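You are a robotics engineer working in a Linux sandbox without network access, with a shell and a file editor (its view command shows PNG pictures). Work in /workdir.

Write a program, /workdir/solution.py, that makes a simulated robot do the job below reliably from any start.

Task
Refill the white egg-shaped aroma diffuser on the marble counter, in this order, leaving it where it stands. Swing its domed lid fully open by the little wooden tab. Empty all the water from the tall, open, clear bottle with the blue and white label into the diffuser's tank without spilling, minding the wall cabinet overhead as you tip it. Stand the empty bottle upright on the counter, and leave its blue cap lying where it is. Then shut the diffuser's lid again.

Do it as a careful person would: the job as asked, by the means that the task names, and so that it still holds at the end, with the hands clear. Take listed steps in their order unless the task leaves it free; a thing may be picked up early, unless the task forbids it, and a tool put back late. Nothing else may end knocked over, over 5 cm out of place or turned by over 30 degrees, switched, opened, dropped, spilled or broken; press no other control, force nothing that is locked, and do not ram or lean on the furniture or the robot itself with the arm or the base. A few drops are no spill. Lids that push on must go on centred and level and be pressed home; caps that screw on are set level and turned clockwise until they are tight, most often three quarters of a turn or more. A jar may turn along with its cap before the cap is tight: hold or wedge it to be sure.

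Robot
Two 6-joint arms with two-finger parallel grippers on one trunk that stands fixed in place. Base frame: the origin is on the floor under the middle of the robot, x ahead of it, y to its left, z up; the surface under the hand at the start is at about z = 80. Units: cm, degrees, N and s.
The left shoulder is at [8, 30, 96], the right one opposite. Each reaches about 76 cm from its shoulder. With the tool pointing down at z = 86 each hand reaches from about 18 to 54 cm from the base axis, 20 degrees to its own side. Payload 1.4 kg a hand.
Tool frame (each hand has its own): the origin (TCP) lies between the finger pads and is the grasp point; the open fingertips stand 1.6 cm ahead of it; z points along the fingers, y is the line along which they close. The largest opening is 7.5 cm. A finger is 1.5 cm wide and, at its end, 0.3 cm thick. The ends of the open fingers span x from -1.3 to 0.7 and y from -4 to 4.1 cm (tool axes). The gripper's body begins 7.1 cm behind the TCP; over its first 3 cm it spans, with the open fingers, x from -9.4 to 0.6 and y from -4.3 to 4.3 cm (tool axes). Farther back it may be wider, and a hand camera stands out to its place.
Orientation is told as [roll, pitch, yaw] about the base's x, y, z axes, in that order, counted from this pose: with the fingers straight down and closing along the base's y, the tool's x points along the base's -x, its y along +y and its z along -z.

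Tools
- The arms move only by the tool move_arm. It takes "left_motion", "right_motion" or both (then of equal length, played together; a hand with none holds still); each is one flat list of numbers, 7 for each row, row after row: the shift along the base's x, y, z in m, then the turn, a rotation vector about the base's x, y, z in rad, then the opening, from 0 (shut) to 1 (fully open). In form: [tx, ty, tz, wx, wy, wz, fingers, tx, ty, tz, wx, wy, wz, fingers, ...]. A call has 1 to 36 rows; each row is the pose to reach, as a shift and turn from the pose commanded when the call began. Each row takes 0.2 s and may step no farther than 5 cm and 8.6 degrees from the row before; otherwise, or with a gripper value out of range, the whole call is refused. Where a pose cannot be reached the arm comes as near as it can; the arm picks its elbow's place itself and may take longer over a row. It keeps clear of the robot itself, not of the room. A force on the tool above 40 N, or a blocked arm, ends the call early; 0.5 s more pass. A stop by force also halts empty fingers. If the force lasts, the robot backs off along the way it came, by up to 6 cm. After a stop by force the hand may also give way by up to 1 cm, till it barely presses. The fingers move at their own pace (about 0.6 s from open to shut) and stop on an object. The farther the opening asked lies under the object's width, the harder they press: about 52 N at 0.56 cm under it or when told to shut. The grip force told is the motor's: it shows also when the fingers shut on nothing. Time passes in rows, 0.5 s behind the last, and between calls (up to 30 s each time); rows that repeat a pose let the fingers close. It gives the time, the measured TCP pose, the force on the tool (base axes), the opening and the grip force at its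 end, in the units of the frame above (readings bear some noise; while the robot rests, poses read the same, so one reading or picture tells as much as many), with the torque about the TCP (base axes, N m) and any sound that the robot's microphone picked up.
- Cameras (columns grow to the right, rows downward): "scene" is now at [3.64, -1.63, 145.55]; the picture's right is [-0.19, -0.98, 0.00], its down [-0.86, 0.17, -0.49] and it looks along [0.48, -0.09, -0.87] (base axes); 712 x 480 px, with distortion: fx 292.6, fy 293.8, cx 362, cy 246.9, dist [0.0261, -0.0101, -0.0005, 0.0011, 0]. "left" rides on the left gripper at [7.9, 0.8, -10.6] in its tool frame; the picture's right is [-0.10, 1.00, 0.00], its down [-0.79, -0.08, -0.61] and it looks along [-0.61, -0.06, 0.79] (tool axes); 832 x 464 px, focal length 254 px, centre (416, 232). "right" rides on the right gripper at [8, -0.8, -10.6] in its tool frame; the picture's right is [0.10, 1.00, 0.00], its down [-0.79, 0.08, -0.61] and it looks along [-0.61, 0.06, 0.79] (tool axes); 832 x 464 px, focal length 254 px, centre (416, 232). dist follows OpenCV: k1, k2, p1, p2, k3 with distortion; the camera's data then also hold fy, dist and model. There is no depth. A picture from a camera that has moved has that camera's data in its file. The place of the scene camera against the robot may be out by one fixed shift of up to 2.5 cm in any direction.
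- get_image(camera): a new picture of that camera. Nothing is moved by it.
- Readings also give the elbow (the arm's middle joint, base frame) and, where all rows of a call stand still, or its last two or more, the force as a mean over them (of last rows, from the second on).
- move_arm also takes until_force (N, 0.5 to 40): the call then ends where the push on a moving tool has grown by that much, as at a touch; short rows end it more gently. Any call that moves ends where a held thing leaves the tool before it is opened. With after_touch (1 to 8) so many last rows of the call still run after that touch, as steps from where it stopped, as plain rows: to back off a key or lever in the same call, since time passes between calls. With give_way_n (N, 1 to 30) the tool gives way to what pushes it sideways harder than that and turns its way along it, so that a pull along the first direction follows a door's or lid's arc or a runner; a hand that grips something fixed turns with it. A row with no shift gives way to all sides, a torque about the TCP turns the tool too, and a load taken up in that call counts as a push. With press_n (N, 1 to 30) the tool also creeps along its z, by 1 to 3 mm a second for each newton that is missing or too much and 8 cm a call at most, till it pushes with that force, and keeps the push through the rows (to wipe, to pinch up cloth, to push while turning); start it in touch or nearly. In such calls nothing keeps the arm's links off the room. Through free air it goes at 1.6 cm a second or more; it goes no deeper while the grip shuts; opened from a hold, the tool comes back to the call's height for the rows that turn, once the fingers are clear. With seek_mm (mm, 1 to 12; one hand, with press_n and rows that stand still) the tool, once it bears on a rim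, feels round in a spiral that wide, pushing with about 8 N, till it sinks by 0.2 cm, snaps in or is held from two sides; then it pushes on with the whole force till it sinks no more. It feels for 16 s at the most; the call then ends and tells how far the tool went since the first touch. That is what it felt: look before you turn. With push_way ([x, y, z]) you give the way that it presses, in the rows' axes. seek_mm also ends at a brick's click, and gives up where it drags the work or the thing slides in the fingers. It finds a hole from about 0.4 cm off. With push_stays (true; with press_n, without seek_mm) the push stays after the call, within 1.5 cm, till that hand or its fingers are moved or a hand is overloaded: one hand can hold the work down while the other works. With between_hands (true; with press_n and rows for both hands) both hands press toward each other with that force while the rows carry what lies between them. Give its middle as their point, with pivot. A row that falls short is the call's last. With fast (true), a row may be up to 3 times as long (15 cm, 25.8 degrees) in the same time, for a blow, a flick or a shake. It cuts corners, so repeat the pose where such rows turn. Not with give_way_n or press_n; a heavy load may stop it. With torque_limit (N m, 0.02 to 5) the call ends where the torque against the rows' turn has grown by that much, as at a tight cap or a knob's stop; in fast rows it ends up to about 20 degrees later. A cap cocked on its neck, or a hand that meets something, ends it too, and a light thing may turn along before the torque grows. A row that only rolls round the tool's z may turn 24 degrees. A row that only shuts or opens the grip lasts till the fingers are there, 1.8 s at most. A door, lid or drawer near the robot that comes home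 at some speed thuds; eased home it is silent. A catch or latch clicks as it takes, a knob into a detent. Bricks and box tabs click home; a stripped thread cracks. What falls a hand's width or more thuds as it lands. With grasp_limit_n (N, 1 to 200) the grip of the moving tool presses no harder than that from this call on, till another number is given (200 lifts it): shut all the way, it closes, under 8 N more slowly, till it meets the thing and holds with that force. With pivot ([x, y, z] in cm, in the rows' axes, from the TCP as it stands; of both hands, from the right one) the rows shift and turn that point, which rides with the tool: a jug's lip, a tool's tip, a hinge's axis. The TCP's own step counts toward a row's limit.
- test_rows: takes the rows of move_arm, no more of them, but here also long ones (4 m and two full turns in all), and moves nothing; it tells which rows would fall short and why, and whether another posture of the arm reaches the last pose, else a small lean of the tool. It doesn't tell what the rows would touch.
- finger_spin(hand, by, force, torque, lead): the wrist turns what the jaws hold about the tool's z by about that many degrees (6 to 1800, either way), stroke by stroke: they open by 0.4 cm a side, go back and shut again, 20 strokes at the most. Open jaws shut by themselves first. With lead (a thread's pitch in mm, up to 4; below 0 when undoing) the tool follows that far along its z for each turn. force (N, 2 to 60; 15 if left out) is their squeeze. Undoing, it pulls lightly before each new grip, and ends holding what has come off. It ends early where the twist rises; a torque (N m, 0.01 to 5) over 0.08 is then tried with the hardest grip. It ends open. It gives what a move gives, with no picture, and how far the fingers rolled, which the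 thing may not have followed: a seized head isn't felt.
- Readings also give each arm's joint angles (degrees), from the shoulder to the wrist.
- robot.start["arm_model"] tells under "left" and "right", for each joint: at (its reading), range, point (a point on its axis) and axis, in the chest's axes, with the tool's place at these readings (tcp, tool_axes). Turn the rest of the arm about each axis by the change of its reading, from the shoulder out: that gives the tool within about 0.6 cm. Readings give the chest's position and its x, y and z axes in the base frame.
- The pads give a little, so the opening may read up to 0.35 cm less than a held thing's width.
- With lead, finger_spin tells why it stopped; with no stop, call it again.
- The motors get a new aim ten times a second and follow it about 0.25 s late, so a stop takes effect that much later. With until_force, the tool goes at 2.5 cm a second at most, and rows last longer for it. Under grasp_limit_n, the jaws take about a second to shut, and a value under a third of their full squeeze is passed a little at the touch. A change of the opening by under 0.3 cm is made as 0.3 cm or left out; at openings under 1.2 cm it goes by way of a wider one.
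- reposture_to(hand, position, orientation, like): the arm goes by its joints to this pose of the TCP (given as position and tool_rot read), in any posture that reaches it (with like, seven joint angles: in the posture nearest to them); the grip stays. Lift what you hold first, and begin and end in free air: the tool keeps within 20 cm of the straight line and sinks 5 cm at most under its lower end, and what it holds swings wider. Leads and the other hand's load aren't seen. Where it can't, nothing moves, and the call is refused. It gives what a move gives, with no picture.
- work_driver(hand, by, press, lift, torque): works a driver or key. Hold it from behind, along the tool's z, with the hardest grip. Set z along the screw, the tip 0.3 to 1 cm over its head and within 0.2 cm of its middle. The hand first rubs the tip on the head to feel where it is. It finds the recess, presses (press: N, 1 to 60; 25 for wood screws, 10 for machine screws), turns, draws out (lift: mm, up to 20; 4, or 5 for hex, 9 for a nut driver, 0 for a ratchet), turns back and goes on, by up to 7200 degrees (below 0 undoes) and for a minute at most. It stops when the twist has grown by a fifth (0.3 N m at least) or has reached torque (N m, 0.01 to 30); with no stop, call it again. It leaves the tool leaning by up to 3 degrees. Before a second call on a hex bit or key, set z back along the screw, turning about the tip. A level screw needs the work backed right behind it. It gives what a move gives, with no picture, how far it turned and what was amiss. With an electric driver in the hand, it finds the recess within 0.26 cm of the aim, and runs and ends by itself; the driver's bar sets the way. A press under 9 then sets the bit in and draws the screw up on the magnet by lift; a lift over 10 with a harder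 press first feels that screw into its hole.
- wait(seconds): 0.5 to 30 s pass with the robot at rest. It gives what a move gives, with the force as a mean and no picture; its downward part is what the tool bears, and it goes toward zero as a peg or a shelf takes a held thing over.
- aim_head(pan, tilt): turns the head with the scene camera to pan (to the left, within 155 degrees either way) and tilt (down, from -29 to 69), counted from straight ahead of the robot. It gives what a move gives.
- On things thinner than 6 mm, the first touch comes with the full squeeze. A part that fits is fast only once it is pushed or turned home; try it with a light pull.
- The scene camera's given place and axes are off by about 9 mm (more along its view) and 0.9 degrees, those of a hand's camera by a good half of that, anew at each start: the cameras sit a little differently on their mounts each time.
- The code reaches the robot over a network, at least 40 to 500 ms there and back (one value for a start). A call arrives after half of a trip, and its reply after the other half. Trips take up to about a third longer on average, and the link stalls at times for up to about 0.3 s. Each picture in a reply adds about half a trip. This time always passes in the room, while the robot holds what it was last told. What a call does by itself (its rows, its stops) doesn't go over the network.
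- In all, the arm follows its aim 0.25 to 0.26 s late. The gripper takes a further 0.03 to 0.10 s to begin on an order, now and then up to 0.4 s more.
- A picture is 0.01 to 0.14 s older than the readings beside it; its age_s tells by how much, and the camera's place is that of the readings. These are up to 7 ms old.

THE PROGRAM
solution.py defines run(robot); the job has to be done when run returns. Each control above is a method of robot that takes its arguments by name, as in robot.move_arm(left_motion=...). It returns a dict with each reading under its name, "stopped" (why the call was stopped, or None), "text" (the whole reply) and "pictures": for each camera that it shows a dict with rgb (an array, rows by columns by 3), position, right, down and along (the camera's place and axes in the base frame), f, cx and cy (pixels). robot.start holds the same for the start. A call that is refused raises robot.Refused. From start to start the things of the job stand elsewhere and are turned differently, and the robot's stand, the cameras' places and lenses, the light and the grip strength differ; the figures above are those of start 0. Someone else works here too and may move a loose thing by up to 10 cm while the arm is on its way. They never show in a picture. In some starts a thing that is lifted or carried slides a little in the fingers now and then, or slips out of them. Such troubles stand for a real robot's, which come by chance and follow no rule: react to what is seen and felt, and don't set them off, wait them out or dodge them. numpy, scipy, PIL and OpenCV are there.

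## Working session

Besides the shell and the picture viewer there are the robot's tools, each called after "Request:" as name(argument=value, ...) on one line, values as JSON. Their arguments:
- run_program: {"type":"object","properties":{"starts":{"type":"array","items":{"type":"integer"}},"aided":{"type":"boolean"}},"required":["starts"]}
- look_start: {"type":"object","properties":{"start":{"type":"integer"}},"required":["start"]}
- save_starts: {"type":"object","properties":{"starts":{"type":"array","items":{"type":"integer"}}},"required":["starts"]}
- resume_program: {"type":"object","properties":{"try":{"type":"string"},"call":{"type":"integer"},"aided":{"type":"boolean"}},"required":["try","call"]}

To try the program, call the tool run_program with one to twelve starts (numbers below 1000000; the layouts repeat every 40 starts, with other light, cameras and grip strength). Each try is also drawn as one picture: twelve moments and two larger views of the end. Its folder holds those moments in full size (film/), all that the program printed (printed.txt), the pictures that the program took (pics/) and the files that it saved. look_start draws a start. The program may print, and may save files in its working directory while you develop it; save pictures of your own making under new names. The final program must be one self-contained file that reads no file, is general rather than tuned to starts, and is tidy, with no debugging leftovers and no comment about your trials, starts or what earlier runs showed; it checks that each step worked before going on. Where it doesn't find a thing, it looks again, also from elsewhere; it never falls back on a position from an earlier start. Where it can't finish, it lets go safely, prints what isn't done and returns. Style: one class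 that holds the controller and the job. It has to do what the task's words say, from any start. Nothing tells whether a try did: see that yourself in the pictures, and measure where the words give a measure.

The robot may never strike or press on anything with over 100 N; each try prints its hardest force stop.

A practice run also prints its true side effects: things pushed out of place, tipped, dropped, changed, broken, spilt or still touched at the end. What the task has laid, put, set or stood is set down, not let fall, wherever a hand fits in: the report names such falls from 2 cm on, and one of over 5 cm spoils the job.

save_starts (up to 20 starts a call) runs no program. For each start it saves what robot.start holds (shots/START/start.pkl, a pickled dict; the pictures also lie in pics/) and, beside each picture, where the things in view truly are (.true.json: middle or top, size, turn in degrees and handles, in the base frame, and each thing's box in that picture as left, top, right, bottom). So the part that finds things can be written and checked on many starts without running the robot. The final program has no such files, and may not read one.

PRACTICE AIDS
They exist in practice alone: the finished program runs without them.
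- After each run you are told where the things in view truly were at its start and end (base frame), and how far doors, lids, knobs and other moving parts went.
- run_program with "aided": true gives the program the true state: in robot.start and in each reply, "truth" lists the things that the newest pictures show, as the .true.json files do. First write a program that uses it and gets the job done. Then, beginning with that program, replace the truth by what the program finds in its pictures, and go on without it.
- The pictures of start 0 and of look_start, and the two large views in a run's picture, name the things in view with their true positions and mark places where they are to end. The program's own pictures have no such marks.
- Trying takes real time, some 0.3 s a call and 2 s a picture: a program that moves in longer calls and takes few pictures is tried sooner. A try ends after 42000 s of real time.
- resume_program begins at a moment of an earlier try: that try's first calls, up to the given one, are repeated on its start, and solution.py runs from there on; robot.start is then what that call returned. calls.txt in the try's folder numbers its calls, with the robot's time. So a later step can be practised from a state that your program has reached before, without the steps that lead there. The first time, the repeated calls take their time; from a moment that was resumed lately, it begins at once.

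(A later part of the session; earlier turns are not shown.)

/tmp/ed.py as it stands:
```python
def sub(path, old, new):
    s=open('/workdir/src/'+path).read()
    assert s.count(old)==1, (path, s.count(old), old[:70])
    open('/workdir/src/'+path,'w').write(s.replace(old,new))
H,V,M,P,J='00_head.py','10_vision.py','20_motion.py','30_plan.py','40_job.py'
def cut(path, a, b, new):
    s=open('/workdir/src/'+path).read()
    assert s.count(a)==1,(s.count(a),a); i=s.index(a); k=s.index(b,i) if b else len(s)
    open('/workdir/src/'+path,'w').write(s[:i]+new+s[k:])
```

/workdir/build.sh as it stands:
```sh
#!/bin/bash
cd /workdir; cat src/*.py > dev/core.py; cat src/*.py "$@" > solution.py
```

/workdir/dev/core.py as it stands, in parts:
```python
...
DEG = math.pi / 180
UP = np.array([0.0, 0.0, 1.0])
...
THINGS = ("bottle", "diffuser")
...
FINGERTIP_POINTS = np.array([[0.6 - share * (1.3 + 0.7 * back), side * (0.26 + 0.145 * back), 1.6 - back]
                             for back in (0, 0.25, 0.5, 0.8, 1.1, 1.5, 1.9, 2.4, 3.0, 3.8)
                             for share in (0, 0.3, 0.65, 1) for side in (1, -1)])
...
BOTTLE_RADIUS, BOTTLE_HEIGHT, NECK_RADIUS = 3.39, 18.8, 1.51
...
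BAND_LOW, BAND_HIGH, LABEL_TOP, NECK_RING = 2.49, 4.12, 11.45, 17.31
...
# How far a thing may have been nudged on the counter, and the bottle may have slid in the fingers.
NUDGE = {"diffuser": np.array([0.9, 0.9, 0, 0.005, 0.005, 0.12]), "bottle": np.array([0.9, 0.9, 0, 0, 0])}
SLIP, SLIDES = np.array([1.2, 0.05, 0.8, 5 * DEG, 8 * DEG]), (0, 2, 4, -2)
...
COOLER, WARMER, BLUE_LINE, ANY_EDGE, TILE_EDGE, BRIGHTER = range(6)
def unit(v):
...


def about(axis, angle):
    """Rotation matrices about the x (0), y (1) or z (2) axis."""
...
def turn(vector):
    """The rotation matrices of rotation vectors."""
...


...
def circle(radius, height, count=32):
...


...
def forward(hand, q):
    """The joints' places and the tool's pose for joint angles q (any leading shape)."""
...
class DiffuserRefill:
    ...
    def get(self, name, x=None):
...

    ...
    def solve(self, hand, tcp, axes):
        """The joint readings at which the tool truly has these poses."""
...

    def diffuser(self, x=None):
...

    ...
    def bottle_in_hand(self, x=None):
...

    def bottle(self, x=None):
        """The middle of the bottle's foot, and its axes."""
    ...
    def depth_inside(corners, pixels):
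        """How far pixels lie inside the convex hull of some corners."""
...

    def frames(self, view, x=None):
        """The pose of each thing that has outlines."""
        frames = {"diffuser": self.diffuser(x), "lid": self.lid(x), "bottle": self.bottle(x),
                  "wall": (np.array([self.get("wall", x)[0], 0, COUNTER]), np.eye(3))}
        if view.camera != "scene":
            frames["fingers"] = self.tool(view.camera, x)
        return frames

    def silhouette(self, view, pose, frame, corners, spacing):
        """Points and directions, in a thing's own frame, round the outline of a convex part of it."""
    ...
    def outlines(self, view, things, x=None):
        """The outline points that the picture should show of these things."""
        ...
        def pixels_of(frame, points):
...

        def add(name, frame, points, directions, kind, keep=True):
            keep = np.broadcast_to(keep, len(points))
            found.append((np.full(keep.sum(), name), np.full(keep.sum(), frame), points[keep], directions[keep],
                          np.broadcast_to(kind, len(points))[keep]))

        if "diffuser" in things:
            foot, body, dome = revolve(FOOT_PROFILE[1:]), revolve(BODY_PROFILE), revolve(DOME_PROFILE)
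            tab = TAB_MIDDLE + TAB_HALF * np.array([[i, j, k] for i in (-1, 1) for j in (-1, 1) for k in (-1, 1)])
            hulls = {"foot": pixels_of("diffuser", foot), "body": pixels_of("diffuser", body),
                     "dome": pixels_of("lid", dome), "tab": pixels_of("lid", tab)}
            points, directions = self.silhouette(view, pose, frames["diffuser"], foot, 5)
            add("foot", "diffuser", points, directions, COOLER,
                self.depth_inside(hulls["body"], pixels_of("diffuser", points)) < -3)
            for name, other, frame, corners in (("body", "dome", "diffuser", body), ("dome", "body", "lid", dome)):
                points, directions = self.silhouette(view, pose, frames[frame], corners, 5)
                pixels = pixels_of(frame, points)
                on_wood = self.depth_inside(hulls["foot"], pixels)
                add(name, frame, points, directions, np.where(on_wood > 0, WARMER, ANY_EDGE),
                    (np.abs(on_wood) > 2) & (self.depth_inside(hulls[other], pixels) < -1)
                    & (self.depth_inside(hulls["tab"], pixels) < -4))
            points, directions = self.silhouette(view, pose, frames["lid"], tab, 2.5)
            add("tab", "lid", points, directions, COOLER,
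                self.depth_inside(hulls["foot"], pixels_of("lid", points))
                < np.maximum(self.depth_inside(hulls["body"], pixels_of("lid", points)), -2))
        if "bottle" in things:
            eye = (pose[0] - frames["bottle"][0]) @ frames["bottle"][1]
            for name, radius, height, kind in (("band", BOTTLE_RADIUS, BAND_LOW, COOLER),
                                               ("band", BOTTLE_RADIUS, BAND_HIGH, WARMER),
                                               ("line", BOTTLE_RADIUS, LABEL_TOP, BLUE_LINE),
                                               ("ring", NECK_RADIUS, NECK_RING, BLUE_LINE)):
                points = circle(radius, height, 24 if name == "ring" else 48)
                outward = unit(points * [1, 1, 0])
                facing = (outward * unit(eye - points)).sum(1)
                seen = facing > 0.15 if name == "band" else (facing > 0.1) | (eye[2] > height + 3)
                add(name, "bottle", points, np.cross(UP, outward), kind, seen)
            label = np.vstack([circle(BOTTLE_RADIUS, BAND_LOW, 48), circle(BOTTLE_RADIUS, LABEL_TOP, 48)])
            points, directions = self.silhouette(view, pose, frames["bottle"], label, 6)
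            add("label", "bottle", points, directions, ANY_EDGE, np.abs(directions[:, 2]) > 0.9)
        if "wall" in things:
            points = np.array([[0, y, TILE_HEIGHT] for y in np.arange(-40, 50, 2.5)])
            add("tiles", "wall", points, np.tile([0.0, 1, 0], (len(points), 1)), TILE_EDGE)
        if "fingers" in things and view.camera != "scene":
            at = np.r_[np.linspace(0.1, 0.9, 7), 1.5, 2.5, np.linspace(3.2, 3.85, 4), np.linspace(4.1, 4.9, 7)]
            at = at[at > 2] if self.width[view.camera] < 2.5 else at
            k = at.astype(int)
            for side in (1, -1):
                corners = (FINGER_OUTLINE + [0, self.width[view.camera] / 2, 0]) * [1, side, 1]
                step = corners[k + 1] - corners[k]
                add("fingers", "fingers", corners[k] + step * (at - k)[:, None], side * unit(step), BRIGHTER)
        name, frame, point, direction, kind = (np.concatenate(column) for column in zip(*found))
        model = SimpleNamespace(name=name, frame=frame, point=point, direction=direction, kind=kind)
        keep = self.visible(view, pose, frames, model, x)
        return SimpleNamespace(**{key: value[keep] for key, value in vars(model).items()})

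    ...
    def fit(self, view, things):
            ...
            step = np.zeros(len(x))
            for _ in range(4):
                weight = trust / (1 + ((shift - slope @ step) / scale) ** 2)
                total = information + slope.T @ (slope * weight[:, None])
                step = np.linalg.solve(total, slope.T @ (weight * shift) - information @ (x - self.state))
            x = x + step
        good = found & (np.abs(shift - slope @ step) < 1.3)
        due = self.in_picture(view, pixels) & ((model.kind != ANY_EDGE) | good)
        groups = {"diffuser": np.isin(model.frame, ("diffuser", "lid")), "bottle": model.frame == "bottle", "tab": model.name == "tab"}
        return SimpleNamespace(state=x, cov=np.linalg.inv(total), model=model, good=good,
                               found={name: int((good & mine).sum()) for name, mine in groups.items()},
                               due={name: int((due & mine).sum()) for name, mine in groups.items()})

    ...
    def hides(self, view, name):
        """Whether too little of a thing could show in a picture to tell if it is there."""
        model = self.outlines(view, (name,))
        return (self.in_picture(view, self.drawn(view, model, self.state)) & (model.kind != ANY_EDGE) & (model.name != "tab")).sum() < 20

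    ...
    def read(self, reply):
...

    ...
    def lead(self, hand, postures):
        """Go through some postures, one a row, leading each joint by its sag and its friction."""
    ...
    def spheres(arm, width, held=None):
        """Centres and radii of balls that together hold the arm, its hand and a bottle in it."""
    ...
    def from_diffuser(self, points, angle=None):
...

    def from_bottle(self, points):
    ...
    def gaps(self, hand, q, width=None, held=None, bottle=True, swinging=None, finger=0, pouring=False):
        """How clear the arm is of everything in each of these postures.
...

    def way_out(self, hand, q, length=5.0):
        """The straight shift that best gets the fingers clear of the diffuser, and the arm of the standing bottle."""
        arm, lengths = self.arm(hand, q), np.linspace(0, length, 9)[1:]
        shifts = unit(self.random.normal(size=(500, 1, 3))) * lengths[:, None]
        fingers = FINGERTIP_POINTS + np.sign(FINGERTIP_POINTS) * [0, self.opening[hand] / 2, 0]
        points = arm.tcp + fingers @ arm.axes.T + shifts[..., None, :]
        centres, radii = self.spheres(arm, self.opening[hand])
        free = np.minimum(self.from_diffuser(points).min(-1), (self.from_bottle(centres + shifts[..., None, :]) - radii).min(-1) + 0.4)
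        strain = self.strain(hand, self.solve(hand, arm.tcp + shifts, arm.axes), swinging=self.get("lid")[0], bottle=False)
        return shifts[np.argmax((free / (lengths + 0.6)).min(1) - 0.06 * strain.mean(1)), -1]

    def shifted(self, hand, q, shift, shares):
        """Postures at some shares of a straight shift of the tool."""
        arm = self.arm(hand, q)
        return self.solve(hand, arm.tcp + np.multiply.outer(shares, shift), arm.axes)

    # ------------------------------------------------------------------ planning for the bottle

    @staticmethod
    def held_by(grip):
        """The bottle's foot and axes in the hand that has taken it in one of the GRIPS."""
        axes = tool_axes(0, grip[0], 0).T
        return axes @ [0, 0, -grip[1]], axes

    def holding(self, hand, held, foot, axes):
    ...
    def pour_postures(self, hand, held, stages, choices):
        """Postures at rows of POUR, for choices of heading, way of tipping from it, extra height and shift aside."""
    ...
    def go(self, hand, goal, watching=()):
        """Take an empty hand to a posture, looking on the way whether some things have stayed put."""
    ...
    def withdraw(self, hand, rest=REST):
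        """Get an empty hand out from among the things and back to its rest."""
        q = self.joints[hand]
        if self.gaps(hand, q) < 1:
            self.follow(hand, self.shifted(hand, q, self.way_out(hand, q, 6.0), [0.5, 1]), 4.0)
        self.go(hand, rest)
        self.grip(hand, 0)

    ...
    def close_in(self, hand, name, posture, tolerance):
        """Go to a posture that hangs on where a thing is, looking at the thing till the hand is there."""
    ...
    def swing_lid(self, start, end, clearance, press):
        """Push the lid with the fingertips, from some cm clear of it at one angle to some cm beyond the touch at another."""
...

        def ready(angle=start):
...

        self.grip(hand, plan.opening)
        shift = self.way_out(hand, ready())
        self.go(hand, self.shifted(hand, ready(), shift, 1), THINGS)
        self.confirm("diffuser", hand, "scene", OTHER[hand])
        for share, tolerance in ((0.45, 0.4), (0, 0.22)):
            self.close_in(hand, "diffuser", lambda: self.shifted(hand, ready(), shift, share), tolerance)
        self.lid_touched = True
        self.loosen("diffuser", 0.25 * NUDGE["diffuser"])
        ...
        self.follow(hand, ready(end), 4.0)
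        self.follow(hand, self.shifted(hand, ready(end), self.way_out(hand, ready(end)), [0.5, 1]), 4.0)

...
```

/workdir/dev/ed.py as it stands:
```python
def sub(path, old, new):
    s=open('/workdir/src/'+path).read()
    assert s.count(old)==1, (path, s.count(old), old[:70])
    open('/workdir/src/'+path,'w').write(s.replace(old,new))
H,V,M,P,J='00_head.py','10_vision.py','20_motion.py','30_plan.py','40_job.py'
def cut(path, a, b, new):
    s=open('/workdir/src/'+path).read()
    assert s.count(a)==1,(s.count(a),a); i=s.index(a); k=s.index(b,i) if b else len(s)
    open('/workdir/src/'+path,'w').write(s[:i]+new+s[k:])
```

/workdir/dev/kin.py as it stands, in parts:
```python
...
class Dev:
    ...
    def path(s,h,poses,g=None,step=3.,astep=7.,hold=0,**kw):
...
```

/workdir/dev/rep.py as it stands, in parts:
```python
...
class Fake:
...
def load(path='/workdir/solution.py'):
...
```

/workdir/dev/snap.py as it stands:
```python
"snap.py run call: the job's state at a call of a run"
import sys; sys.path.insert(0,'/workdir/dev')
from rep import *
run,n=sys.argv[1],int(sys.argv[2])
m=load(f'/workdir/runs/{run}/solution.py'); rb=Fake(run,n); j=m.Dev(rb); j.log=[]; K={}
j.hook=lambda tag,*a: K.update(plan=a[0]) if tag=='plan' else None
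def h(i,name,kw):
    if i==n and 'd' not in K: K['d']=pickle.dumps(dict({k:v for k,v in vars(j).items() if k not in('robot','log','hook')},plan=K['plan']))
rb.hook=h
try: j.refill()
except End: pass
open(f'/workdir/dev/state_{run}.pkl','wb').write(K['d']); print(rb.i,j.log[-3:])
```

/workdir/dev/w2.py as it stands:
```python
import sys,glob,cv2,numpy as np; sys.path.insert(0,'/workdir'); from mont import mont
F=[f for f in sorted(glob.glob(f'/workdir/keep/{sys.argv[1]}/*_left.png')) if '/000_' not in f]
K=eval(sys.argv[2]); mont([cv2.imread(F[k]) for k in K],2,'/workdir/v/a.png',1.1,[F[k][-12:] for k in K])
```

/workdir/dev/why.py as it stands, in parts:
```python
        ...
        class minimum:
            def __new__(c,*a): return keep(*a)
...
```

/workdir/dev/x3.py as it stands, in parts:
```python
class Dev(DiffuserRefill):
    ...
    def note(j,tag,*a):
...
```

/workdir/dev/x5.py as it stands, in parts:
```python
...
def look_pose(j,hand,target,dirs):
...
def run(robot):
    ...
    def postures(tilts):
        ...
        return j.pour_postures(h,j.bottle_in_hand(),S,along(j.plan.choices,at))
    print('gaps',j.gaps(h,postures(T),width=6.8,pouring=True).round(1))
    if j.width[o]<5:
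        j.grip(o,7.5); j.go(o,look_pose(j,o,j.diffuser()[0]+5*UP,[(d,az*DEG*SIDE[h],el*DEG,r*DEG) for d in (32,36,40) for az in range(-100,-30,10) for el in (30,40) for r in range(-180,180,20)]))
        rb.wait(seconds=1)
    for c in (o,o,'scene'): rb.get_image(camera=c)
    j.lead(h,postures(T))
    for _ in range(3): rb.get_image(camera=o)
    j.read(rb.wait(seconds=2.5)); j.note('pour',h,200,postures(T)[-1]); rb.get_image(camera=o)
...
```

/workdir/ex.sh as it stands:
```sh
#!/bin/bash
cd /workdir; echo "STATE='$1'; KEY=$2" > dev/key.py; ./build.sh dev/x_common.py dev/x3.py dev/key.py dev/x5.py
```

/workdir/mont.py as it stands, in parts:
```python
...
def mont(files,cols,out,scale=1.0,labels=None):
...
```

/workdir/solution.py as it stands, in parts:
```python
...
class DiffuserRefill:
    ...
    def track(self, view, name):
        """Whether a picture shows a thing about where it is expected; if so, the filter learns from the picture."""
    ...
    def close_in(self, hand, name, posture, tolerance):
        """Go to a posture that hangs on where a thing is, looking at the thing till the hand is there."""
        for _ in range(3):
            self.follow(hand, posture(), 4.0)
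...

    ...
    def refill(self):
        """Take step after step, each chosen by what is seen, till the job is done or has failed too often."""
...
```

```bash
cd /workdir/dev; python - <<'E'
from ed import *
s=open('../src/'+P).read()
a=s.index("    def way_out("); b=s.index("    # ------------------------------------------------------------------ planning for the bottle")
s=s[:a]+'''    def way_out(self, hand, q):
        """The shifts, by two straight legs, that best get the fingers clear of the diffuser and the arm of the standing bottle."""
        arm, ends = self.arm(hand, q), [np.zeros(3)]
        fingers = arm.tcp + (FINGERTIP_POINTS + np.sign(FINGERTIP_POINTS) * [0, self.opening[hand] / 2, 0]) @ arm.axes.T
        centres, radii = self.spheres(arm, self.opening[hand])
        for length in (2.2, 3.2):
            lengths = np.linspace(0, length, 8)[1:]
            shifts = ends[-1] + unit(self.random.normal(size=(400, 1, 3))) * lengths[:, None]
            free = np.minimum(self.from_diffuser(fingers + shifts[..., None, :]).min(-1),
                              (self.from_bottle(centres + shifts[..., None, :]) - radii).min(-1) + 0.4)
            strain = self.strain(hand, self.shifted(hand, q, shifts), swinging=self.get("lid")[0], bottle=False)
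            ease = (free / (lengths + 0.6)).min(1)
            ends.append(shifts[np.argmax(ease + 3 * np.minimum(ease, 0.2) - 0.06 * strain.mean(1)), -1])
        return np.array(ends[1:])

    def shifted(self, hand, q, shifts):
        """The postures in which the tool is shifted from where it is in another."""
        arm = self.arm(hand, q)
        return self.solve(hand, arm.tcp + shifts, arm.axes)

'''+s[b:]
open('../src/'+P,'w').write(s)
sub(J,"self.shifted(hand, q, self.way_out(hand, q, 6.0), [0.5, 1])","self.shifted(hand, q, self.way_out(hand, q))")
sub(J,'''        shift = self.way_out(hand, ready())
        self.go(hand, self.shifted(hand, ready(), shift, 1), THINGS)''','''        near, far = self.way_out(hand, ready())
        self.go(hand, self.shifted(hand, ready(), far), THINGS)''')
sub(J,'''        for share, tolerance in ((0.45, 0.4), (0, 0.22)):
            self.close_in(hand, "diffuser", lambda: self.shifted(hand, ready(), shift, share), tolerance)
''','''        self.close_in(hand, "diffuser", lambda: self.shifted(hand, ready(), near), 0.4)
        self.close_in(hand, "diffuser", ready, 0.22)
''')
sub(J,"self.way_out(hand, ready(end)), [0.5, 1])","self.way_out(hand, ready(end)))")
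sub(V,'''        """The pose of each thing that has outlines."""
        frames = {"diffuser": self.diffuser(x), "lid": self.lid(x), "bottle": self.bottle(x),
''','''        """The pose of each thing that has outlines; those of the diffuser's round parts tell nothing of its turn."""
        body, lid, unturned = self.diffuser(x), self.lid(x), about(2, -self.get("diffuser", x)[5])
        frames = {"diffuser": (body[0], body[1] @ unturned), "lid": (lid[0], lid[1] @ unturned), "tab": lid, "bottle": self.bottle(x),
''')
sub(V,'"tab": pixels_of("lid", tab)','"tab": pixels_of("tab", tab)')
sub(V,'''self.silhouette(view, pose, frames["lid"], tab, 2.5)
            add("tab", "lid", points, directions, COOLER,
                self.depth_inside(hulls["foot"], pixels_of("lid", points))
                < np.maximum(self.depth_inside(hulls["body"], pixels_of("lid", points)), -2))''','''self.silhouette(view, pose, frames["tab"], tab, 2.5)
            pixels = pixels_of("tab", points)
            add("tab", points, directions, COOLER,
                self.depth_inside(hulls["foot"], pixels) < np.maximum(self.depth_inside(hulls["body"], pixels), -2))''')
sub(V,'np.isin(model.frame, ("diffuser", "lid"))','np.isin(model.frame, ("diffuser", "lid", "tab"))')
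sub(V,'''        def add(name, frame, points, directions, kind, keep=True):
            keep = np.broadcast_to(keep, len(points))
            found.append((np.full(keep.sum(), name), np.full(keep.sum(), frame), points[keep], directions[keep],
                          np.broadcast_to(kind, len(points))[keep]))''','''        def add(frame, points, directions, kind, keep=True):
            keep = np.broadcast_to(keep, len(points))
            found.append((np.full(keep.sum(), frame), points[keep], directions[keep], np.broadcast_to(kind, len(points))[keep]))''')
sub(V,'''add("foot", "diffuser", points, directions, COOLER,
                self.depth_inside(''','''add("diffuser", points, directions, COOLER, self.depth_inside(''')
sub(V,'add(name, frame, points, directions, np.where','add(frame, points, directions, np.where')
sub(V,'''            for name, radius, height, kind in (("band", BOTTLE_RADIUS, BAND_LOW, COOLER),
                                               ("band", BOTTLE_RADIUS, BAND_HIGH, WARMER),
                                               ("line", BOTTLE_RADIUS, LABEL_TOP, BLUE_LINE),
                                               ("ring", NECK_RADIUS, NECK_RING, BLUE_LINE)):
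                points = circle(radius, height, 24 if name == "ring" else 48)''','''            for radius, height, count, kind in ((BOTTLE_RADIUS, BAND_LOW, 48, COOLER), (BOTTLE_RADIUS, BAND_HIGH, 48, WARMER),
                                                (BOTTLE_RADIUS, LABEL_TOP, 48, BLUE_LINE), (NECK_RADIUS, NECK_RING, 24, BLUE_LINE)):
                points = circle(radius, height, count)''')
sub(V,'seen = facing > 0.15 if name == "band" else (facing > 0.1) | (eye[2] > height + 3)','seen = (facing > 0.1) | (eye[2] > height + 3) if kind == BLUE_LINE else facing > 0.15')
sub(V,'add(name, "bottle", ','add("bottle", ')
sub(V,'add("label", "bottle"','add("bottle"')
sub(V,'add("tiles", "wall"','add("wall"')
sub(V,'add("fingers", "fingers"','add("fingers"')
sub(V,'name, frame, point, direction, kind = (','frame, point, direction, kind = (')
sub(V,'SimpleNamespace(name=name, frame','SimpleNamespace(frame')
sub(V,'model.name == "tab"','model.frame == "tab"')
sub(V,'model.name != "tab"','model.frame != "tab"')
E
cd ..; ./build.sh dev/x_common.py dev/x3.py; cd dev; python w4.py $(ls ../runs | grep 029_)
```

```text
104 [[1.4, -1.5, 0.7], [2.7, -0.9, 3.6]] gap [0.2 0.3 0.6 0.7 1.  1.5 2.5] arm [1.1 1.5 0.8 0.9 1.1]
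105 [[1.2, -1.9, 0.1], [2.9, -4.2, 1.5]] gap [0.2 0.3 0.6 0.8 1.  2.2 3.7] arm [0.7 1.4 1.1 0.8 0.5]
108 [[-0.3, 1.6, 1.4], [0.9, 4.0, 3.2]] gap [0.2 0.2 0.2 0.3 0.6 1.8 3.1] arm [0.2 0.5 0.8 0.8 1. ]
113 [[1.9, -0.8, 0.7], [2.9, 1.9, 2.0]] gap [0.4 0.5 0.5 0.7 0.8 1.7 2.8] arm [0.2 0.7 0.8 0.8 0.5]
81 [[-0.1, 1.6, 1.5], [-0.8, 3.2, 4.2]] gap [0.1 0.1 0.3 0.5 0.6 1.1 2.3] arm [0.5 0.6 0.5 0.9 1.2]
82 [[2.2, 0.1, 0.3], [5.0, -0.8, 1.4]] gap [0.3 0.5 0.8 1.  1.4 2.8 4.2] arm [2.1 1.9 1.5 1.3 0.7]
85 [[2.1, -0.7, 0.1], [4.1, -1.0, 2.6]] gap [0.3 0.5 0.7 1.  1.3 2.3 3.4] arm [1.2 1.8 1.7 1.6 0.7]
87 [[2.1, -0.5, -0.1], [4.9, -1.6, 0.9]] gap [0.3 0.5 0.7 1.1 1.3 2.7 4.2] arm [1.8 2.2 1.7 1.6 2. ]
90 [[2.2, -0.3, -0.3], [2.0, -3.2, 1.0]] gap [0.3 0.5 0.8 1.  1.4 1.6 2.4] arm [2.3 2.2 1.1 1.  1. ]
91 [[0.8, 1.7, 1.1], [0.4, 4.4, 2.8]] gap [0.4 0.4 0.7 0.8 1.  2.  3.2] arm [0.7 1.  0.8 1.4 2.1]
94 [[2.2, -0.2, -0.2], [1.6, -2.9, -1.9]] gap [0.3 0.5 0.7 1.1 1.3 1.3 1.6] arm [3.1 2.  1.  0.9 1.2]
96 [[1.6, -1.5, 0.2], [3.3, -4.1, 1.2]] gap [0.3 0.4 0.6 0.8 1.1 2.3 3.6] arm [1.6 1.7 1.5 1.5 1.6]
```

```bash
cd /workdir/dev; python - <<'E'
from ed import *
sub(P,'''        for length in (2.2, 3.2):''','''        clear_of_bottle = (self.from_bottle(centres) - radii).min() > 0.5
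        for length in (2.2, 3.2):''')
sub(P,'''swinging=self.get("lid")[0], bottle=False)
            ease''','''swinging=self.get("lid")[0], bottle=clear_of_bottle)
            ease''')
sub(P,"ease + 3 * np.minimum(ease, 0.2) - 0.06 * strain.mean(1)","ease + 5 * np.minimum(ease, 0.2) - 0.18 * strain.mean(1)")
E
cd ..; ./build.sh dev/x_common.py dev/x3.py; cd dev; python w4.py $(ls ../runs | grep 029_);  python n.py 029_start94 12 76 | cut -c1-200;  python n.py 029_start94 127 165 | cut -c1-200
```

```text
104 [[1.2, -1.6, 1.0], [2.4, -0.5, 3.7]] gap [0.2 0.3 0.5 0.6 0.8 1.2 2.3] arm [1.1 1.7 0.9 1.2 1.6]
105 [[1.2, -1.9, 0.1], [2.4, -4.8, 0.3]] gap [0.2 0.3 0.6 0.8 1.  1.8 2.9] arm [0.7 1.4 1.1 1.2 1.2]
108 [[-0.3, 1.6, 1.4], [-0.1, 3.1, 4.3]] gap [0.2 0.2 0.2 0.3 0.6 1.6 3. ] arm [0.2 0.5 0.8 1.6 2.3]
113 [[1.7, -1.1, 0.8], [1.6, 1.4, 2.9]] gap [0.3 0.5 0.5 0.5 0.6 0.9 1.9] arm [0.2 0.8 0.7 1.4 1.5]
81 [[-0.1, 1.5, 1.6], [-1.4, 3.2, 4.0]] gap [0.1 0.2 0.3 0.4 0.5 1.  1.8] arm [0.5 0.7 0.6 1.  1.3]
82 [[2.0, 0.8, 0.4], [4.0, 0.4, 2.9]] gap [0.3 0.5 0.7 0.9 1.3 2.2 3.4] arm [2.1 2.  1.7 2.1 2.7]
85 [[2.2, -0.2, -0.0], [3.3, -1.4, 2.7]] gap [0.3 0.4 0.7 1.  1.3 2.  2.7] arm [1.2 2.  2.2 1.9 1.6]
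87 [[2.0, -0.9, -0.2], [4.8, -2.0, 0.9]] gap [0.3 0.5 0.7 1.  1.3 2.6 4.1] arm [1.8 2.5 2.2 2.1 2.5]
90 [[1.9, -1.1, 0.4], [1.2, -3.7, 2.0]] gap [0.3 0.5 0.6 0.9 1.3 1.5 2.6] arm [2.3 2.2 1.3 1.5 1.9]
91 [[-0.4, 1.8, 1.2], [-0.5, 3.4, 4.0]] gap [0.3 0.3 0.3 0.4 0.7 1.5 2.9] arm [0.7 1.  1.4 2.5 3.7]
94 [[2.2, -0.2, -0.2], [1.6, 0.1, 2.9]] gap [0.3 0.5 0.7 1.1 1.3 1.  1.4] arm [3.1 2.  1.  1.3 1.7]
96 [[1.4, -1.7, 0.3], [2.5, -4.2, 2.0]] gap [0.2 0.3 0.5 0.7 1.  2.1 3.5] arm [1.6 1.9 1.8 2.  2.3]
[12] survey r 0 lid -0.0 /0 D [57.2 -14.9 85.5] 0 / [57.9 -14.8] B [32.8 -5.0 89.4] 0 / [33.5 -4.8 89.4] 0 w 0.0 sag0.0 wall 75.6 -50.0
[12] plan right None 0 0.6 [[-8.0 8.0 84.0] [-8.0 8.0 72.0]]
[19] close in r 0 lid -0.0 /-0 D [57.2 -14.9 85.5] 0 / [57.8 -14.7] B [32.8 -5.0 89.4] 0 / [33.4 -4.8 89.4] 0 miss [0. 0.1 0.1] sag0.0
[22] close in r 0 lid -0.0 /-0 D [57.5 -14.7 85.5] 0 / [58. -14.5] miss [-0.3 -0.2 -0.1] sag0.3
[24] close in r 0 lid -0.0 /-0 D [57.8 -14.7 85.5] 0 / [58.4 -14.4] miss [-0.2 -0.1 -0.1] sag0.3
[26] close in r 0 lid -0.0 /-0 D [58.0 -14.6 85.5] 0 / [58.7 -14.5] miss [-0.2 -0.1 0.1] sag0.3
[27] push r 0 lid 5.5 /-0 D [58.1 -14.6 85.5] 0 / [58.7 -14.5] miss [-0.2 -0. -0.9] sag0.3
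[28] push r 0 lid 11.5 /-0 miss [0. 0. 0.1] sag0.4 seen 10 0.97 true 11.5
[32] push r 0 lid 17.3 /10 miss [-0.1 0. -0.6] sag0.0 seen 16 0.66 true 17.3
[36] push r 0 lid 27.3 /21 miss [-0.1 0. -0.7] sag0.0 seen 26 0.92 true 27.3
[40] push r 0 lid 38.7 /32 miss [-0.2 -0. -0.6] sag0.0 seen 38 0.88 true 38.7
[44] push r 0 lid 50.6 /42 miss [-0.1 -0. -0.5] sag0.0 seen 50 0.85 true 50.6
[48] push r 0 lid 62.7 /52 miss [-0.2 0. -0.3] sag0.0 seen 62 1.41 true 62.7
[52] push r 0 lid 73.4 /63 miss [-0.2 0. -0.5] sag0.0 seen 74 1.48 true 73.4
[56] push r 0 lid 85.4 /74 miss [-0.2 0. -0.3] sag0.0 seen 86 1.44 true 85.4
[60] push r 0 lid 97.6 /84 miss [-0. 0. -0.2] sag0.0 seen 100 0.91 true 97.6
[64] push r 0 lid 105.0 /94 D [58.3 -14.6 85.6] 2 / [58.7 -14.5] miss [-0.1 0.1 -0.2] sag0.0 seen 108 0.61 true 105.0
[68] push r 0 lid 105.0 /105 D [58.4 -14.6 85.7] 2 / [58.7 -14.5] miss [-0.2 0.1 -0.1] sag0.0
[75] survey r 0 lid 105.0 /104 D [58.2 -14.6 85.5] 0 / [58.5 -14.1] B [32.8 -5.0 89.4] 0 / [33.3 -4.8 89.4] 0 sag0.0 wall 75.3 -50.5
[75] plan right 3.3 (array([8.9 0.  2.]) [92.0 7.0 1.5])
[127] survey r 0 lid 105.0 /104 D [58.2 -14.6 85.5] 0 / [58.4 -14.4] B [33.5 -4.3 89.4] 0 / [33.8 -4.2 89.4] 0 w 0.0 sag0.0 wall 75.1 -50.5
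[127] plan right (1.5 3.0) 0 2.4 [[32.0 48.0 -48.0] [40.0 56.0 -36.0]]
[137] close in r 0 lid 105.0 /104 D [58.2 -14.6 85.5] 0 / [58.5 -14.4] miss [0.1 -0.1 -0.6] sag1.3
[140] close in r 0 lid 105.0 /104 miss [0. 0.1 0.2] sag0.6
[145] close in r 0 lid 105.0 /104 D [58.4 -14.7 85.5] 0 / [58.5 -14.4] miss [0.2 0.2 0.3] sag0.5
[148] close in r 0 lid 104.3 /104 miss [0. 0.1 0.2] sag1.1
[153] close in r 0 lid 103.4 /104 miss [-0. -0.1 0.1] sag2.8
[154] push r 0 lid 86.0 /104 miss [-0.7 -0.1 -0.8] sag2.8 seen 88 0.44 true 86.0
[158] push r 0 lid 85.6 /94 miss [-0.1 -0.1 -0.3] sag0.0 seen 88 0.79 true 85.6
[162] push r 0 lid 80.5 /84 miss [0.3 -0.3 -0.2] sag0.0 seen 82 1.05 true 80.5
```

```bash
cd /workdir/dev; python - <<'E'
from ed import *
sub(J,'''till the hand is there."""
        for _ in range(3):''','''till the hand is there."""
        for _ in range(2):''')
E
cd ..; ./build.sh dev/x_common.py dev/x3.py; cd dev; cat > w5.py <<'E'
"each track of a logged run, redone with the present vision code from the same prior"
from rep import *
import io,contextlib,copy
new=load()
for run in sys.argv[2:]:
    m=load(f'/workdir/runs/{run}/solution.py'); rb=Fake(run,int(sys.argv[1])); j=m.Dev(rb); j.log=[]; tr=j.track; out=[]
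    def spy(view,name):
        k=new.Dev.__new__(new.Dev); vars(k).update({a:(b if a=='robot' else copy.deepcopy(b)) for a,b in vars(j).items() if a!='track'})
        y0=j.get('diffuser')[5]; r=tr(view,name)
        if name=='diffuser' and rb.i>15:
            r2=k.track(view,name); T=rb.T['aroma diffuser']['yaw']-90; w=lambda a:(a/m.DEG-T+180)%360-180
            out.append('%d:%.0f>%.0f%s|%.0f%s'%(rb.i,w(y0),w(j.get('diffuser')[5]),'' if r else 'x',w(k.get('diffuser')[5]),'' if r2 else 'x'))
        return r
    j.track=spy
    with contextlib.redirect_stdout(io.StringIO()):
        try: j.refill()
        except End: pass
    print(run[9:],' '.join(out),flush=True)
E
export OMP_NUM_THREADS=1 OPENBLAS_NUM_THREADS=1; python w5.py 52 $(ls ../runs | grep 029_ | head -6) & python w5.py 32 $(ls ../runs | grep 029_ | tail -6); wait
```

```text
85 17:3>2|-2 20:2>-2|-3 22:-2>-3|-2 25:-3>-3|-3
87 17:3>1|1 19:1>1|1 21:1>1|1
104 17:0>-1|-1 20:-1>-2|-2 31:-5>-5|-5 31:-5>-5x|-5x 31:-5>-5|-5 31:1>2|2 31:2>2x|2x 31:2>2|2 34:2>2|2 36:2>2|2 40:2>1|-2 42:1>8|1 47:6>7|5 50:7>19|7
90 17:3>0|2 20:0>1|-6 22:1>0|1
105 17:1>1|1 19:1>1|0 21:1>0|0
91 16:-4>-4x|-4x 17:-4>-4|-4 19:-4>-8|-3 22:-8>-8x|-8x 23:-8>-8x|-8x 24:-8>-8|-8 26:-8>-8|-8x 29:-8>-8x|-8x 30:-8>-8x|-8x 31:-8>-8|-8
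108 16:-4>-4|-4 18:-4>-0|-0 21:-0>-0|-0 23:-0>-0|0 28:-0>-0|-0 31:-0>-0|-0
94 17:1>1|1 19:1>1|1 22:2>1|1 24:2>1|1 26:2>1|2
113 16:-0>-1|-0 18:-1>-0|-0 23:-1>-1|-1 28:0>0|0
96 17:1>1|1 19:1>0|1 23:0>-0|1 26:-0>-0|2
81 16:-1>-1x|-1x 17:-1>-0|0 19:-0>-0|-0 24:-0>0|0 26:0>0x|0 27:0>0x|0x 28:0>0|0
82 16:-2>-1|-2 18:-1>-1|-1 20:-1>-1|-1 23:-1>-1|-1
```

```bash
cd /workdir/dev; python - <<'E'
from ed import *
sub(H,"0.005, 0.005, 0.12]","0.005, 0.005, 0.05]")
E
cd ..; ./build.sh dev/x_common.py dev/x3.py; cd dev; export OMP_NUM_THREADS=1 OPENBLAS_NUM_THREADS=1; python w5.py 145 $(ls ../runs | grep 029_ | head -6) > /tmp/a.txt & python w5.py 145 $(ls ../runs | grep 029_ | tail -6) > /tmp/b.txt; wait; python - <<'E'
import re
for l in open('/tmp/a.txt').readlines()+open('/tmp/b.txt').readlines():
    o=[]
    for t in l.split()[1:]:
        i,a,b,x,c,y=re.match(r'(\d+):(-?\d+)>(-?\d+)(x?)\|(-?\d+)(x?)',t).groups()
        if abs(int(b)-int(c))>2 or x!=y or abs(int(c))>5: o.append(t)
    print(l.split()[0],len(l.split()),' '.join(o))
E
```

```text
104 31 42:1>8|1 50:7>19|7 98:8>8|8 98:8>8x|8x 98:8>8|8 98:8>7|6 98:7>7|7 98:7>7|7 101:6>6|6 137:7>7|7 137:7>7x|7x
105 23 
108 28 
113 26 
81 30 26:0>0x|0 77:-6>1|-6
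82 25 
85 25 17:3>2|-2 77:-8>-7|-7 77:-7>-7|-7 77:-7>3|0
87 25 
90 24 20:0>1|-2
91 32 19:-4>-8|-3 22:-8>-8x|-8x 23:-8>-8x|-8x 24:-8>-8|-8 26:-8>-8|-8x 29:-8>-8x|-8x 30:-8>-8x|-8x 31:-8>-8|-8 80:-8>-8|-8
94 27 145:-4>-4|-0
96 25 
```

```bash
cd /workdir; cd dev; cat > w6.py <<'E'
import sys,re,cv2,numpy as np; sys.path.insert(0,'/workdir'); from mont import mont; from lg import log
ims=[];lab=[]
for run in sys.argv[1:]:
    L=log(run); N=open(f'/workdir/runs/{run}/notes.txt').read(); p,h=re.findall(r'\[(\d+)\] pour (.) 68',N)[-1]
    I=[i for i in range(int(p),0,-1) if L[i][0]=='get_image' and L[i][1]['camera'][0]==h]
    im=list(L[I[0]][2]['pictures'].values())[0]['rgb'][...,::-1]
    ims.append(np.ascontiguousarray(im[0:170,300:560])); lab.append(run[9:])
mont(ims,4,'/workdir/v/a.png',1.4,lab)
E
python w6.py $(ls ../runs | grep 029_)
```

```text
(no output)
```

View /workdir/v/a.png

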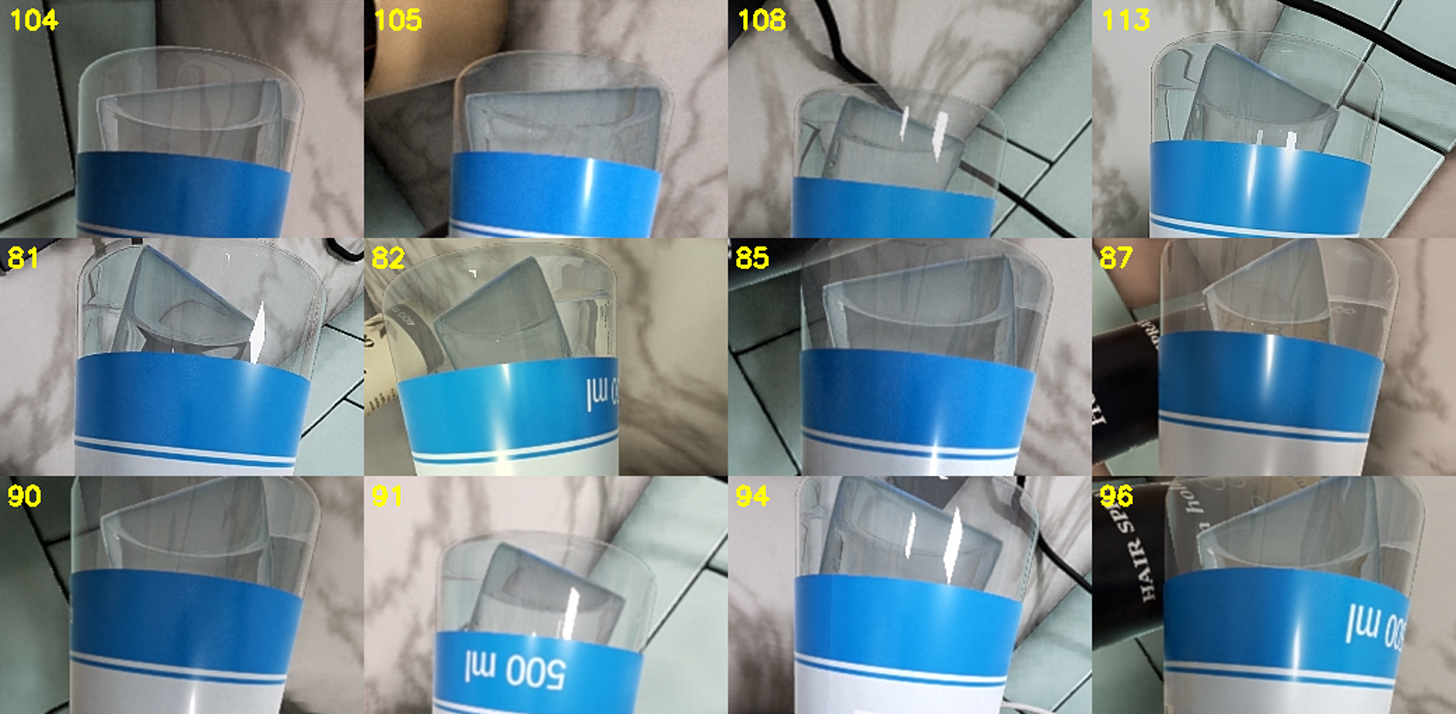

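```bash
cd /workdir/dev; grep "pour l" ../runs/029_start82/notes.txt | cut -c1-200; N=$(grep "pour l 68" ../runs/029_start82/notes.txt | sed -E 's/\[([0-9]+)\].*/\1/'); python snap.py 029_start82 $N; python - <<'E'
s=open('x5.py').read()
s=s.replace("for d in (32,36,40) for az in range(-100,-30,10) for el in (30,40) for r in range(-180,180,20)]","for d in (20,23,26,29) for az in range(-120,-60,10) for el in (20,30,40) for r in range(-180,180,20)]").replace("j.diffuser()[0]+5*UP","j.diffuser()[0]+10*UP")
s=s.replace("""    j.lead(h,postures(T))
""","""    for part in np.split(T,np.flatnonzero(np.isnan(T)))[:-1]:
        j.lead(h,postures(part[~np.isnan(part)])); j.note('pour',h,100,postures(part[-1:])[-1])
        for _ in range(9): rb.get_image(camera=o)
    part=np.split(T,np.flatnonzero(np.isnan(T)))[-1]; T=T[~np.isnan(T)]; j.lead(h,postures(part[~np.isnan(part)]))
""").replace("    print('gaps',j.gaps(h,postures(T),width=6.8,pouring=True).round(1))\n","")
open('x5.py','w').write(s)
E
cd ..; ./ex.sh 029_start82 "np.r_[69,71,74,78,83,88,93,98,103,107,np.nan,110,np.linspace(113.6,129,8)],([0,1],[0,0],[0,0])"; cd dev; python - <<'E'
from rep import *
m=load(); rb=Fake('029_start82',0); j=m.Dev(rb); vars(j).update(pickle.load(open('state_029_start82.pkl','rb'))); DEG=m.DEG
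o,h='right','left'; j.opening[o]=7.5
q=m.look_pose(j,o,j.diffuser()[0]+10*m.UP,[(d,-az*DEG,el*DEG,r*DEG) for d in (20,23,26,29) for az in range(-120,-60,10) for el in (20,30,40) for r in range(-180,180,20)]); print(q/DEG,m.forward(o,q).tcp,j.gaps(o,q))
j.joints[o]=q; print(j.gaps(h,j.pour_postures(h,j.bottle_in_hand(),m.POUR,j.plan.choices),width=6.8,pouring=True))
E
```

```text
[101] pour l 44 lid 105.0 /104 D [56.1, -16.1, 85.5] 0 / [ 56.  -16.4] B [45.4, -19.9, 91.8] 42 / [ 45.3 -20.3  91.7] 44 w 6.5 miss [-0.   0.   0.1] sag1.5 
[104] pour l 68 lid 105.0 /104 D [56.1, -16.1, 85.5] 0 / [ 56.1 -16.3] B [46.3, -20.2, 93.2] 66 / [ 46.1 -20.4  93.1] 68 w 6.5 miss [ 0.1 -0.   0.2] sag1.5 
[106] pour l 127 lid 105.0 /104 D [56.1, -16.1, 85.5] 0 / [ 56.1 -16.3] B [50.6, -19.6, 102.5] 128 / [ 50.3 -19.8 102.8] 129 w 6.47 miss [ 0.1 -0.   0.9] sag1.0 
106 ['[103] track left bottle 37/52 tab 0/0 ', '[104] track scene diffuser 27/33 tab 8/13 ', '[104] pour l 68 lid 105.0 /104 D [56.1, -16.1, 85.5] 0 / [ 56.1 -16.3] B [46.3, -20.2, 93.2] 66 / [ 46.1 -20.4  93.1] 68 w 6.5 miss [ 0.1 -0.   0.2] sag1.5 ']
look 55.82629438535021 (29, 90.0, 20.0, 160.0)
[ -4.09  31.75  55.82  77.59  54.59 -95.72] [ 52.86 -27.28 102.9 ] -0.16689906289469364
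[-0.55 -0.32 -0.37 -0.5  -0.34  0.15  0.57  0.16 -0.38 -2.07 -3.7  -5.   -5.99 -6.6 ]
```

```bash
cd /workdir/dev; N=$(grep "pour r 68" ../runs/029_start87/notes.txt | sed -E 's/\[([0-9]+)\].*/\1/'); echo $N; python snap.py 029_start87 $N >/dev/null; sed -i 's/range(-120,-60,10)/range(-65,-39,5)/' x5.py; cd ..;  ./ex.sh 029_start87 "np.r_[69,71,74,78,83,88,93,98,103,107,np.nan,110,np.linspace(113.6,129,8)],([0,1],[0,0],[0,0])"; cd dev; python - <<'E'
from rep import *
m=load(); rb=Fake('029_start87',0); j=m.Dev(rb); vars(j).update(pickle.load(open('state_029_start87.pkl','rb'))); DEG=m.DEG
h,o='right','left'; j.opening[o]=7.5
q=m.look_pose(j,o,j.diffuser()[0]+10*m.UP,[(d,az*DEG,el*DEG,r*DEG) for d in (20,23,26,29) for az in range(-65,-39,5) for el in (20,30,40) for r in range(-180,180,20)]); print(q/DEG,m.forward(o,q).tcp,j.gaps(o,q))
j.joints[o]=q; print(j.gaps(h,j.pour_postures(h,j.bottle_in_hand(),m.POUR,j.plan.choices),width=6.8,pouring=True))
E
```

```text
101
look 12.241513821886894 (29, -40.0, 40.0, 59.99999999999999)
[ 10.54  56.34  68.28  -2.38  31.6  109.29] [60.97  3.16 96.17] 0.6181089771490769
[ 3.24  3.21  3.18  2.67  2.21  1.34  0.66 -0.88 -1.26 -1.49 -1.02 -0.11  0.77  1.13]
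```

Request:
resume_program(try="029_start87", call=101, aided=true)

```text
start 87: the program ran to its end; ended at 161 s after 28 calls; force stops 0; side effects: water bottle tipped; water bottle is still touched; picture: runs/032_start87/film.png
truly, at the start (base frame, cm): aroma diffuser lid middle [67.6, -10.1, 92.0], turned to -0.0 degrees (shut 0.0, open 105.0); distilled water bottle middle [47.9, 0.1, 89.4], turned 67.0 degrees; aroma diffuser middle [67.6, -10.0, 85.5], turned -6.0 degrees; body lotion bottle middle [45.0, -41.5, 88.7], turned -100.0 degrees; body lotion bottle pump middle [44.2, -41.4, 99.7], slid to -0.0 (shut 0.0, open 1.4); straightener arm middle [40.2, 11.5, 85.1], turned to 9.0 degrees (shut 0.0, open 9.0); hair straightener middle [42.3, 11.5, 82.1], turned -90.0 degrees; distilled water bottle cap middle [28.0, -15.0, 80.8], turned 90.0 degrees; heat mat middle [42.0, 11.5, 80.2], turned -90.0 degrees; hair dryer middle [53.5, 46.5, 83.4], turned -99.0 degrees; make-up brush middle [61.0, -37.7, 88.4], turned 85.0 degrees; make-up brush middle [59.8, -41.7, 87.4], turned -169.0 degrees; straightener key middle [53.0, 11.5, 84.1], slid to -0.0 (shut 0.0, open 0.3); brush pot middle [61.0, -40.5, 84.8], turned 90.0 degrees; pegs drawer middle [42.0, -26.5, 63.9], slid to 0.0 (shut 0.0, open 39.0); hair spray can middle [65.0, -28.5, 89.8], turned -95.0 degrees
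truly, at the end (base frame, cm): aroma diffuser lid middle [68.3, -3.1, 95.6], turned to 105.0 degrees (shut 0.0, open 105.0); distilled water bottle middle [61.6, -18.5, 93.4], turned 13.0 degrees; aroma diffuser middle [67.8, -10.0, 85.5], turned -4.0 degrees; hair spray can middle [65.0, -28.5, 89.8], turned -95.0 degrees; hair spray can cap middle [65.0, -28.5, 100.0], turned -95.0 degrees; aroma diffuser key middle [67.4, -16.4, 82.0], slid to -0.0 (shut 0.0, open 0.3); aroma diffuser plug middle [72.6, 8.5, 102.2], turned -90.0 degrees; aroma diffuser cord middle [69.9, 9.2, 86.1]; hair straightener cord middle [67.2, 13.5, 86.8]; straightener key middle [53.0, 11.5, 84.1], slid to -0.0 (shut 0.0, open 0.3); hair straightener plug middle [72.6, 14.5, 102.2], turned -90.0 degrees; make-up brush middle [61.0, -37.7, 88.4], turned 85.0 degrees; make-up brush middle [62.4, -41.1, 87.4], turned -35.0 degrees; brush pot middle [61.0, -40.5, 84.8], turned 90.0 degrees; make-up brush middle [59.8, -41.7, 87.4], turned -169.0 degrees; hair straightener middle [42.3, 11.5, 82.1], turned -90.0 degrees
truly, parts that move: aroma diffuser lid turns from 0 (shut) to 105 (open) degrees: -0 at the start, -0 to 105 on the way, 105 at the end; body lotion bottle pump slides from 0 (shut) to 14 (open) mm: -0 at the start, -0 to -0 on the way, -0 at the end; straightener arm turns from 0 (shut) to 9 (open) degrees: 9 at the start, 9 to 9 on the way, 9 at the end; straightener key slides from 0 (shut) to 3 (open) mm: -0 at the start, -0 to -0 on the way, -0 at the end; pegs drawer slides from 0 (shut) to 390 (open) mm: 0 at the start, 0 to 0 on the way, 0 at the end; face cloths drawer slides from 0 (shut) to 390 (open) mm: 0 at the start, 0 to 0 on the way, 0 at the end; hair dryer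 switch turns from 0 (shut) to 50 (open) degrees: -0 at the start, -0 to -0 on the way, -0 at the end; aroma diffuser key slides from 0 (shut) to 3 (open) mm: -0 at the start, -0 to -0 on the way, -0 at the end
look 12.241513821886894 (29, -40.0, 40.0, 59.99999999999999)
```

```bash
cd /workdir/dev; cp -r ../runs/032_start87/pics ../keep/032_start87; cut -c1-200 ../runs/032_start87/notes.txt; tail -26 ../runs/032_start87/calls.txt | tr '\n' ';'; ls ../keep/032_start87 | grep left.png | tr '\n' ' '; python w2.py 032_start87 "[2,4]"
```

```text
[7] pour r 100 lid 105.0 /103 D [67.8, -10.0, 85.5] 0 / [ 67.5 -10.1] B [63.0, -18.1, 98.4] 107 / [ 62.2 -17.9  98.8] 107 w 6.35 miss [-0.1  0.   1.2] sag1.5 
[21] pour r 200 lid 105.0 /103 D [67.8, -10.0, 85.5] 0 / [ 67.5 -10.1] B [64.8, -16.5, 104.1] 130 / [ 63.9 -16.5 104.4] 130 w 6.35 miss [-0.4 -0.2  0.7] sag1.5 
104 140.7 s wait;105 140.8 s get_image;106 140.9 s get_image;107 141.1 s get_image;108 146.4 s move_arm;109 146.5 s get_image;110 146.7 s get_image;111 146.8 s get_image;112 146.9 s get_image;113 147.1 s get_image;114 147.2 s get_image;115 147.3 s get_image;116 147.5 s get_image;117 147.6 s get_image;118 150.6 s move_arm;119 150.7 s get_image;120 150.8 s get_image;121 150.9 s get_image;122 154.1 s wait;123 154.2 s get_image;124 159.0 s move_arm;125 160.6 s move_arm;126 160.7 s get_image;127 160.8 s get_image;128 161.0 s get_image;129 161.1 s get_image;126_left.png 127_left.png 130_left.png 131_left.png 132_left.png 133_left.png 134_left.png 135_left.png 136_left.png 137_left.png 138_left.png 141_left.png 142_left.png 143_left.png 145_left.png 150_left.png 151_left.png 
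```

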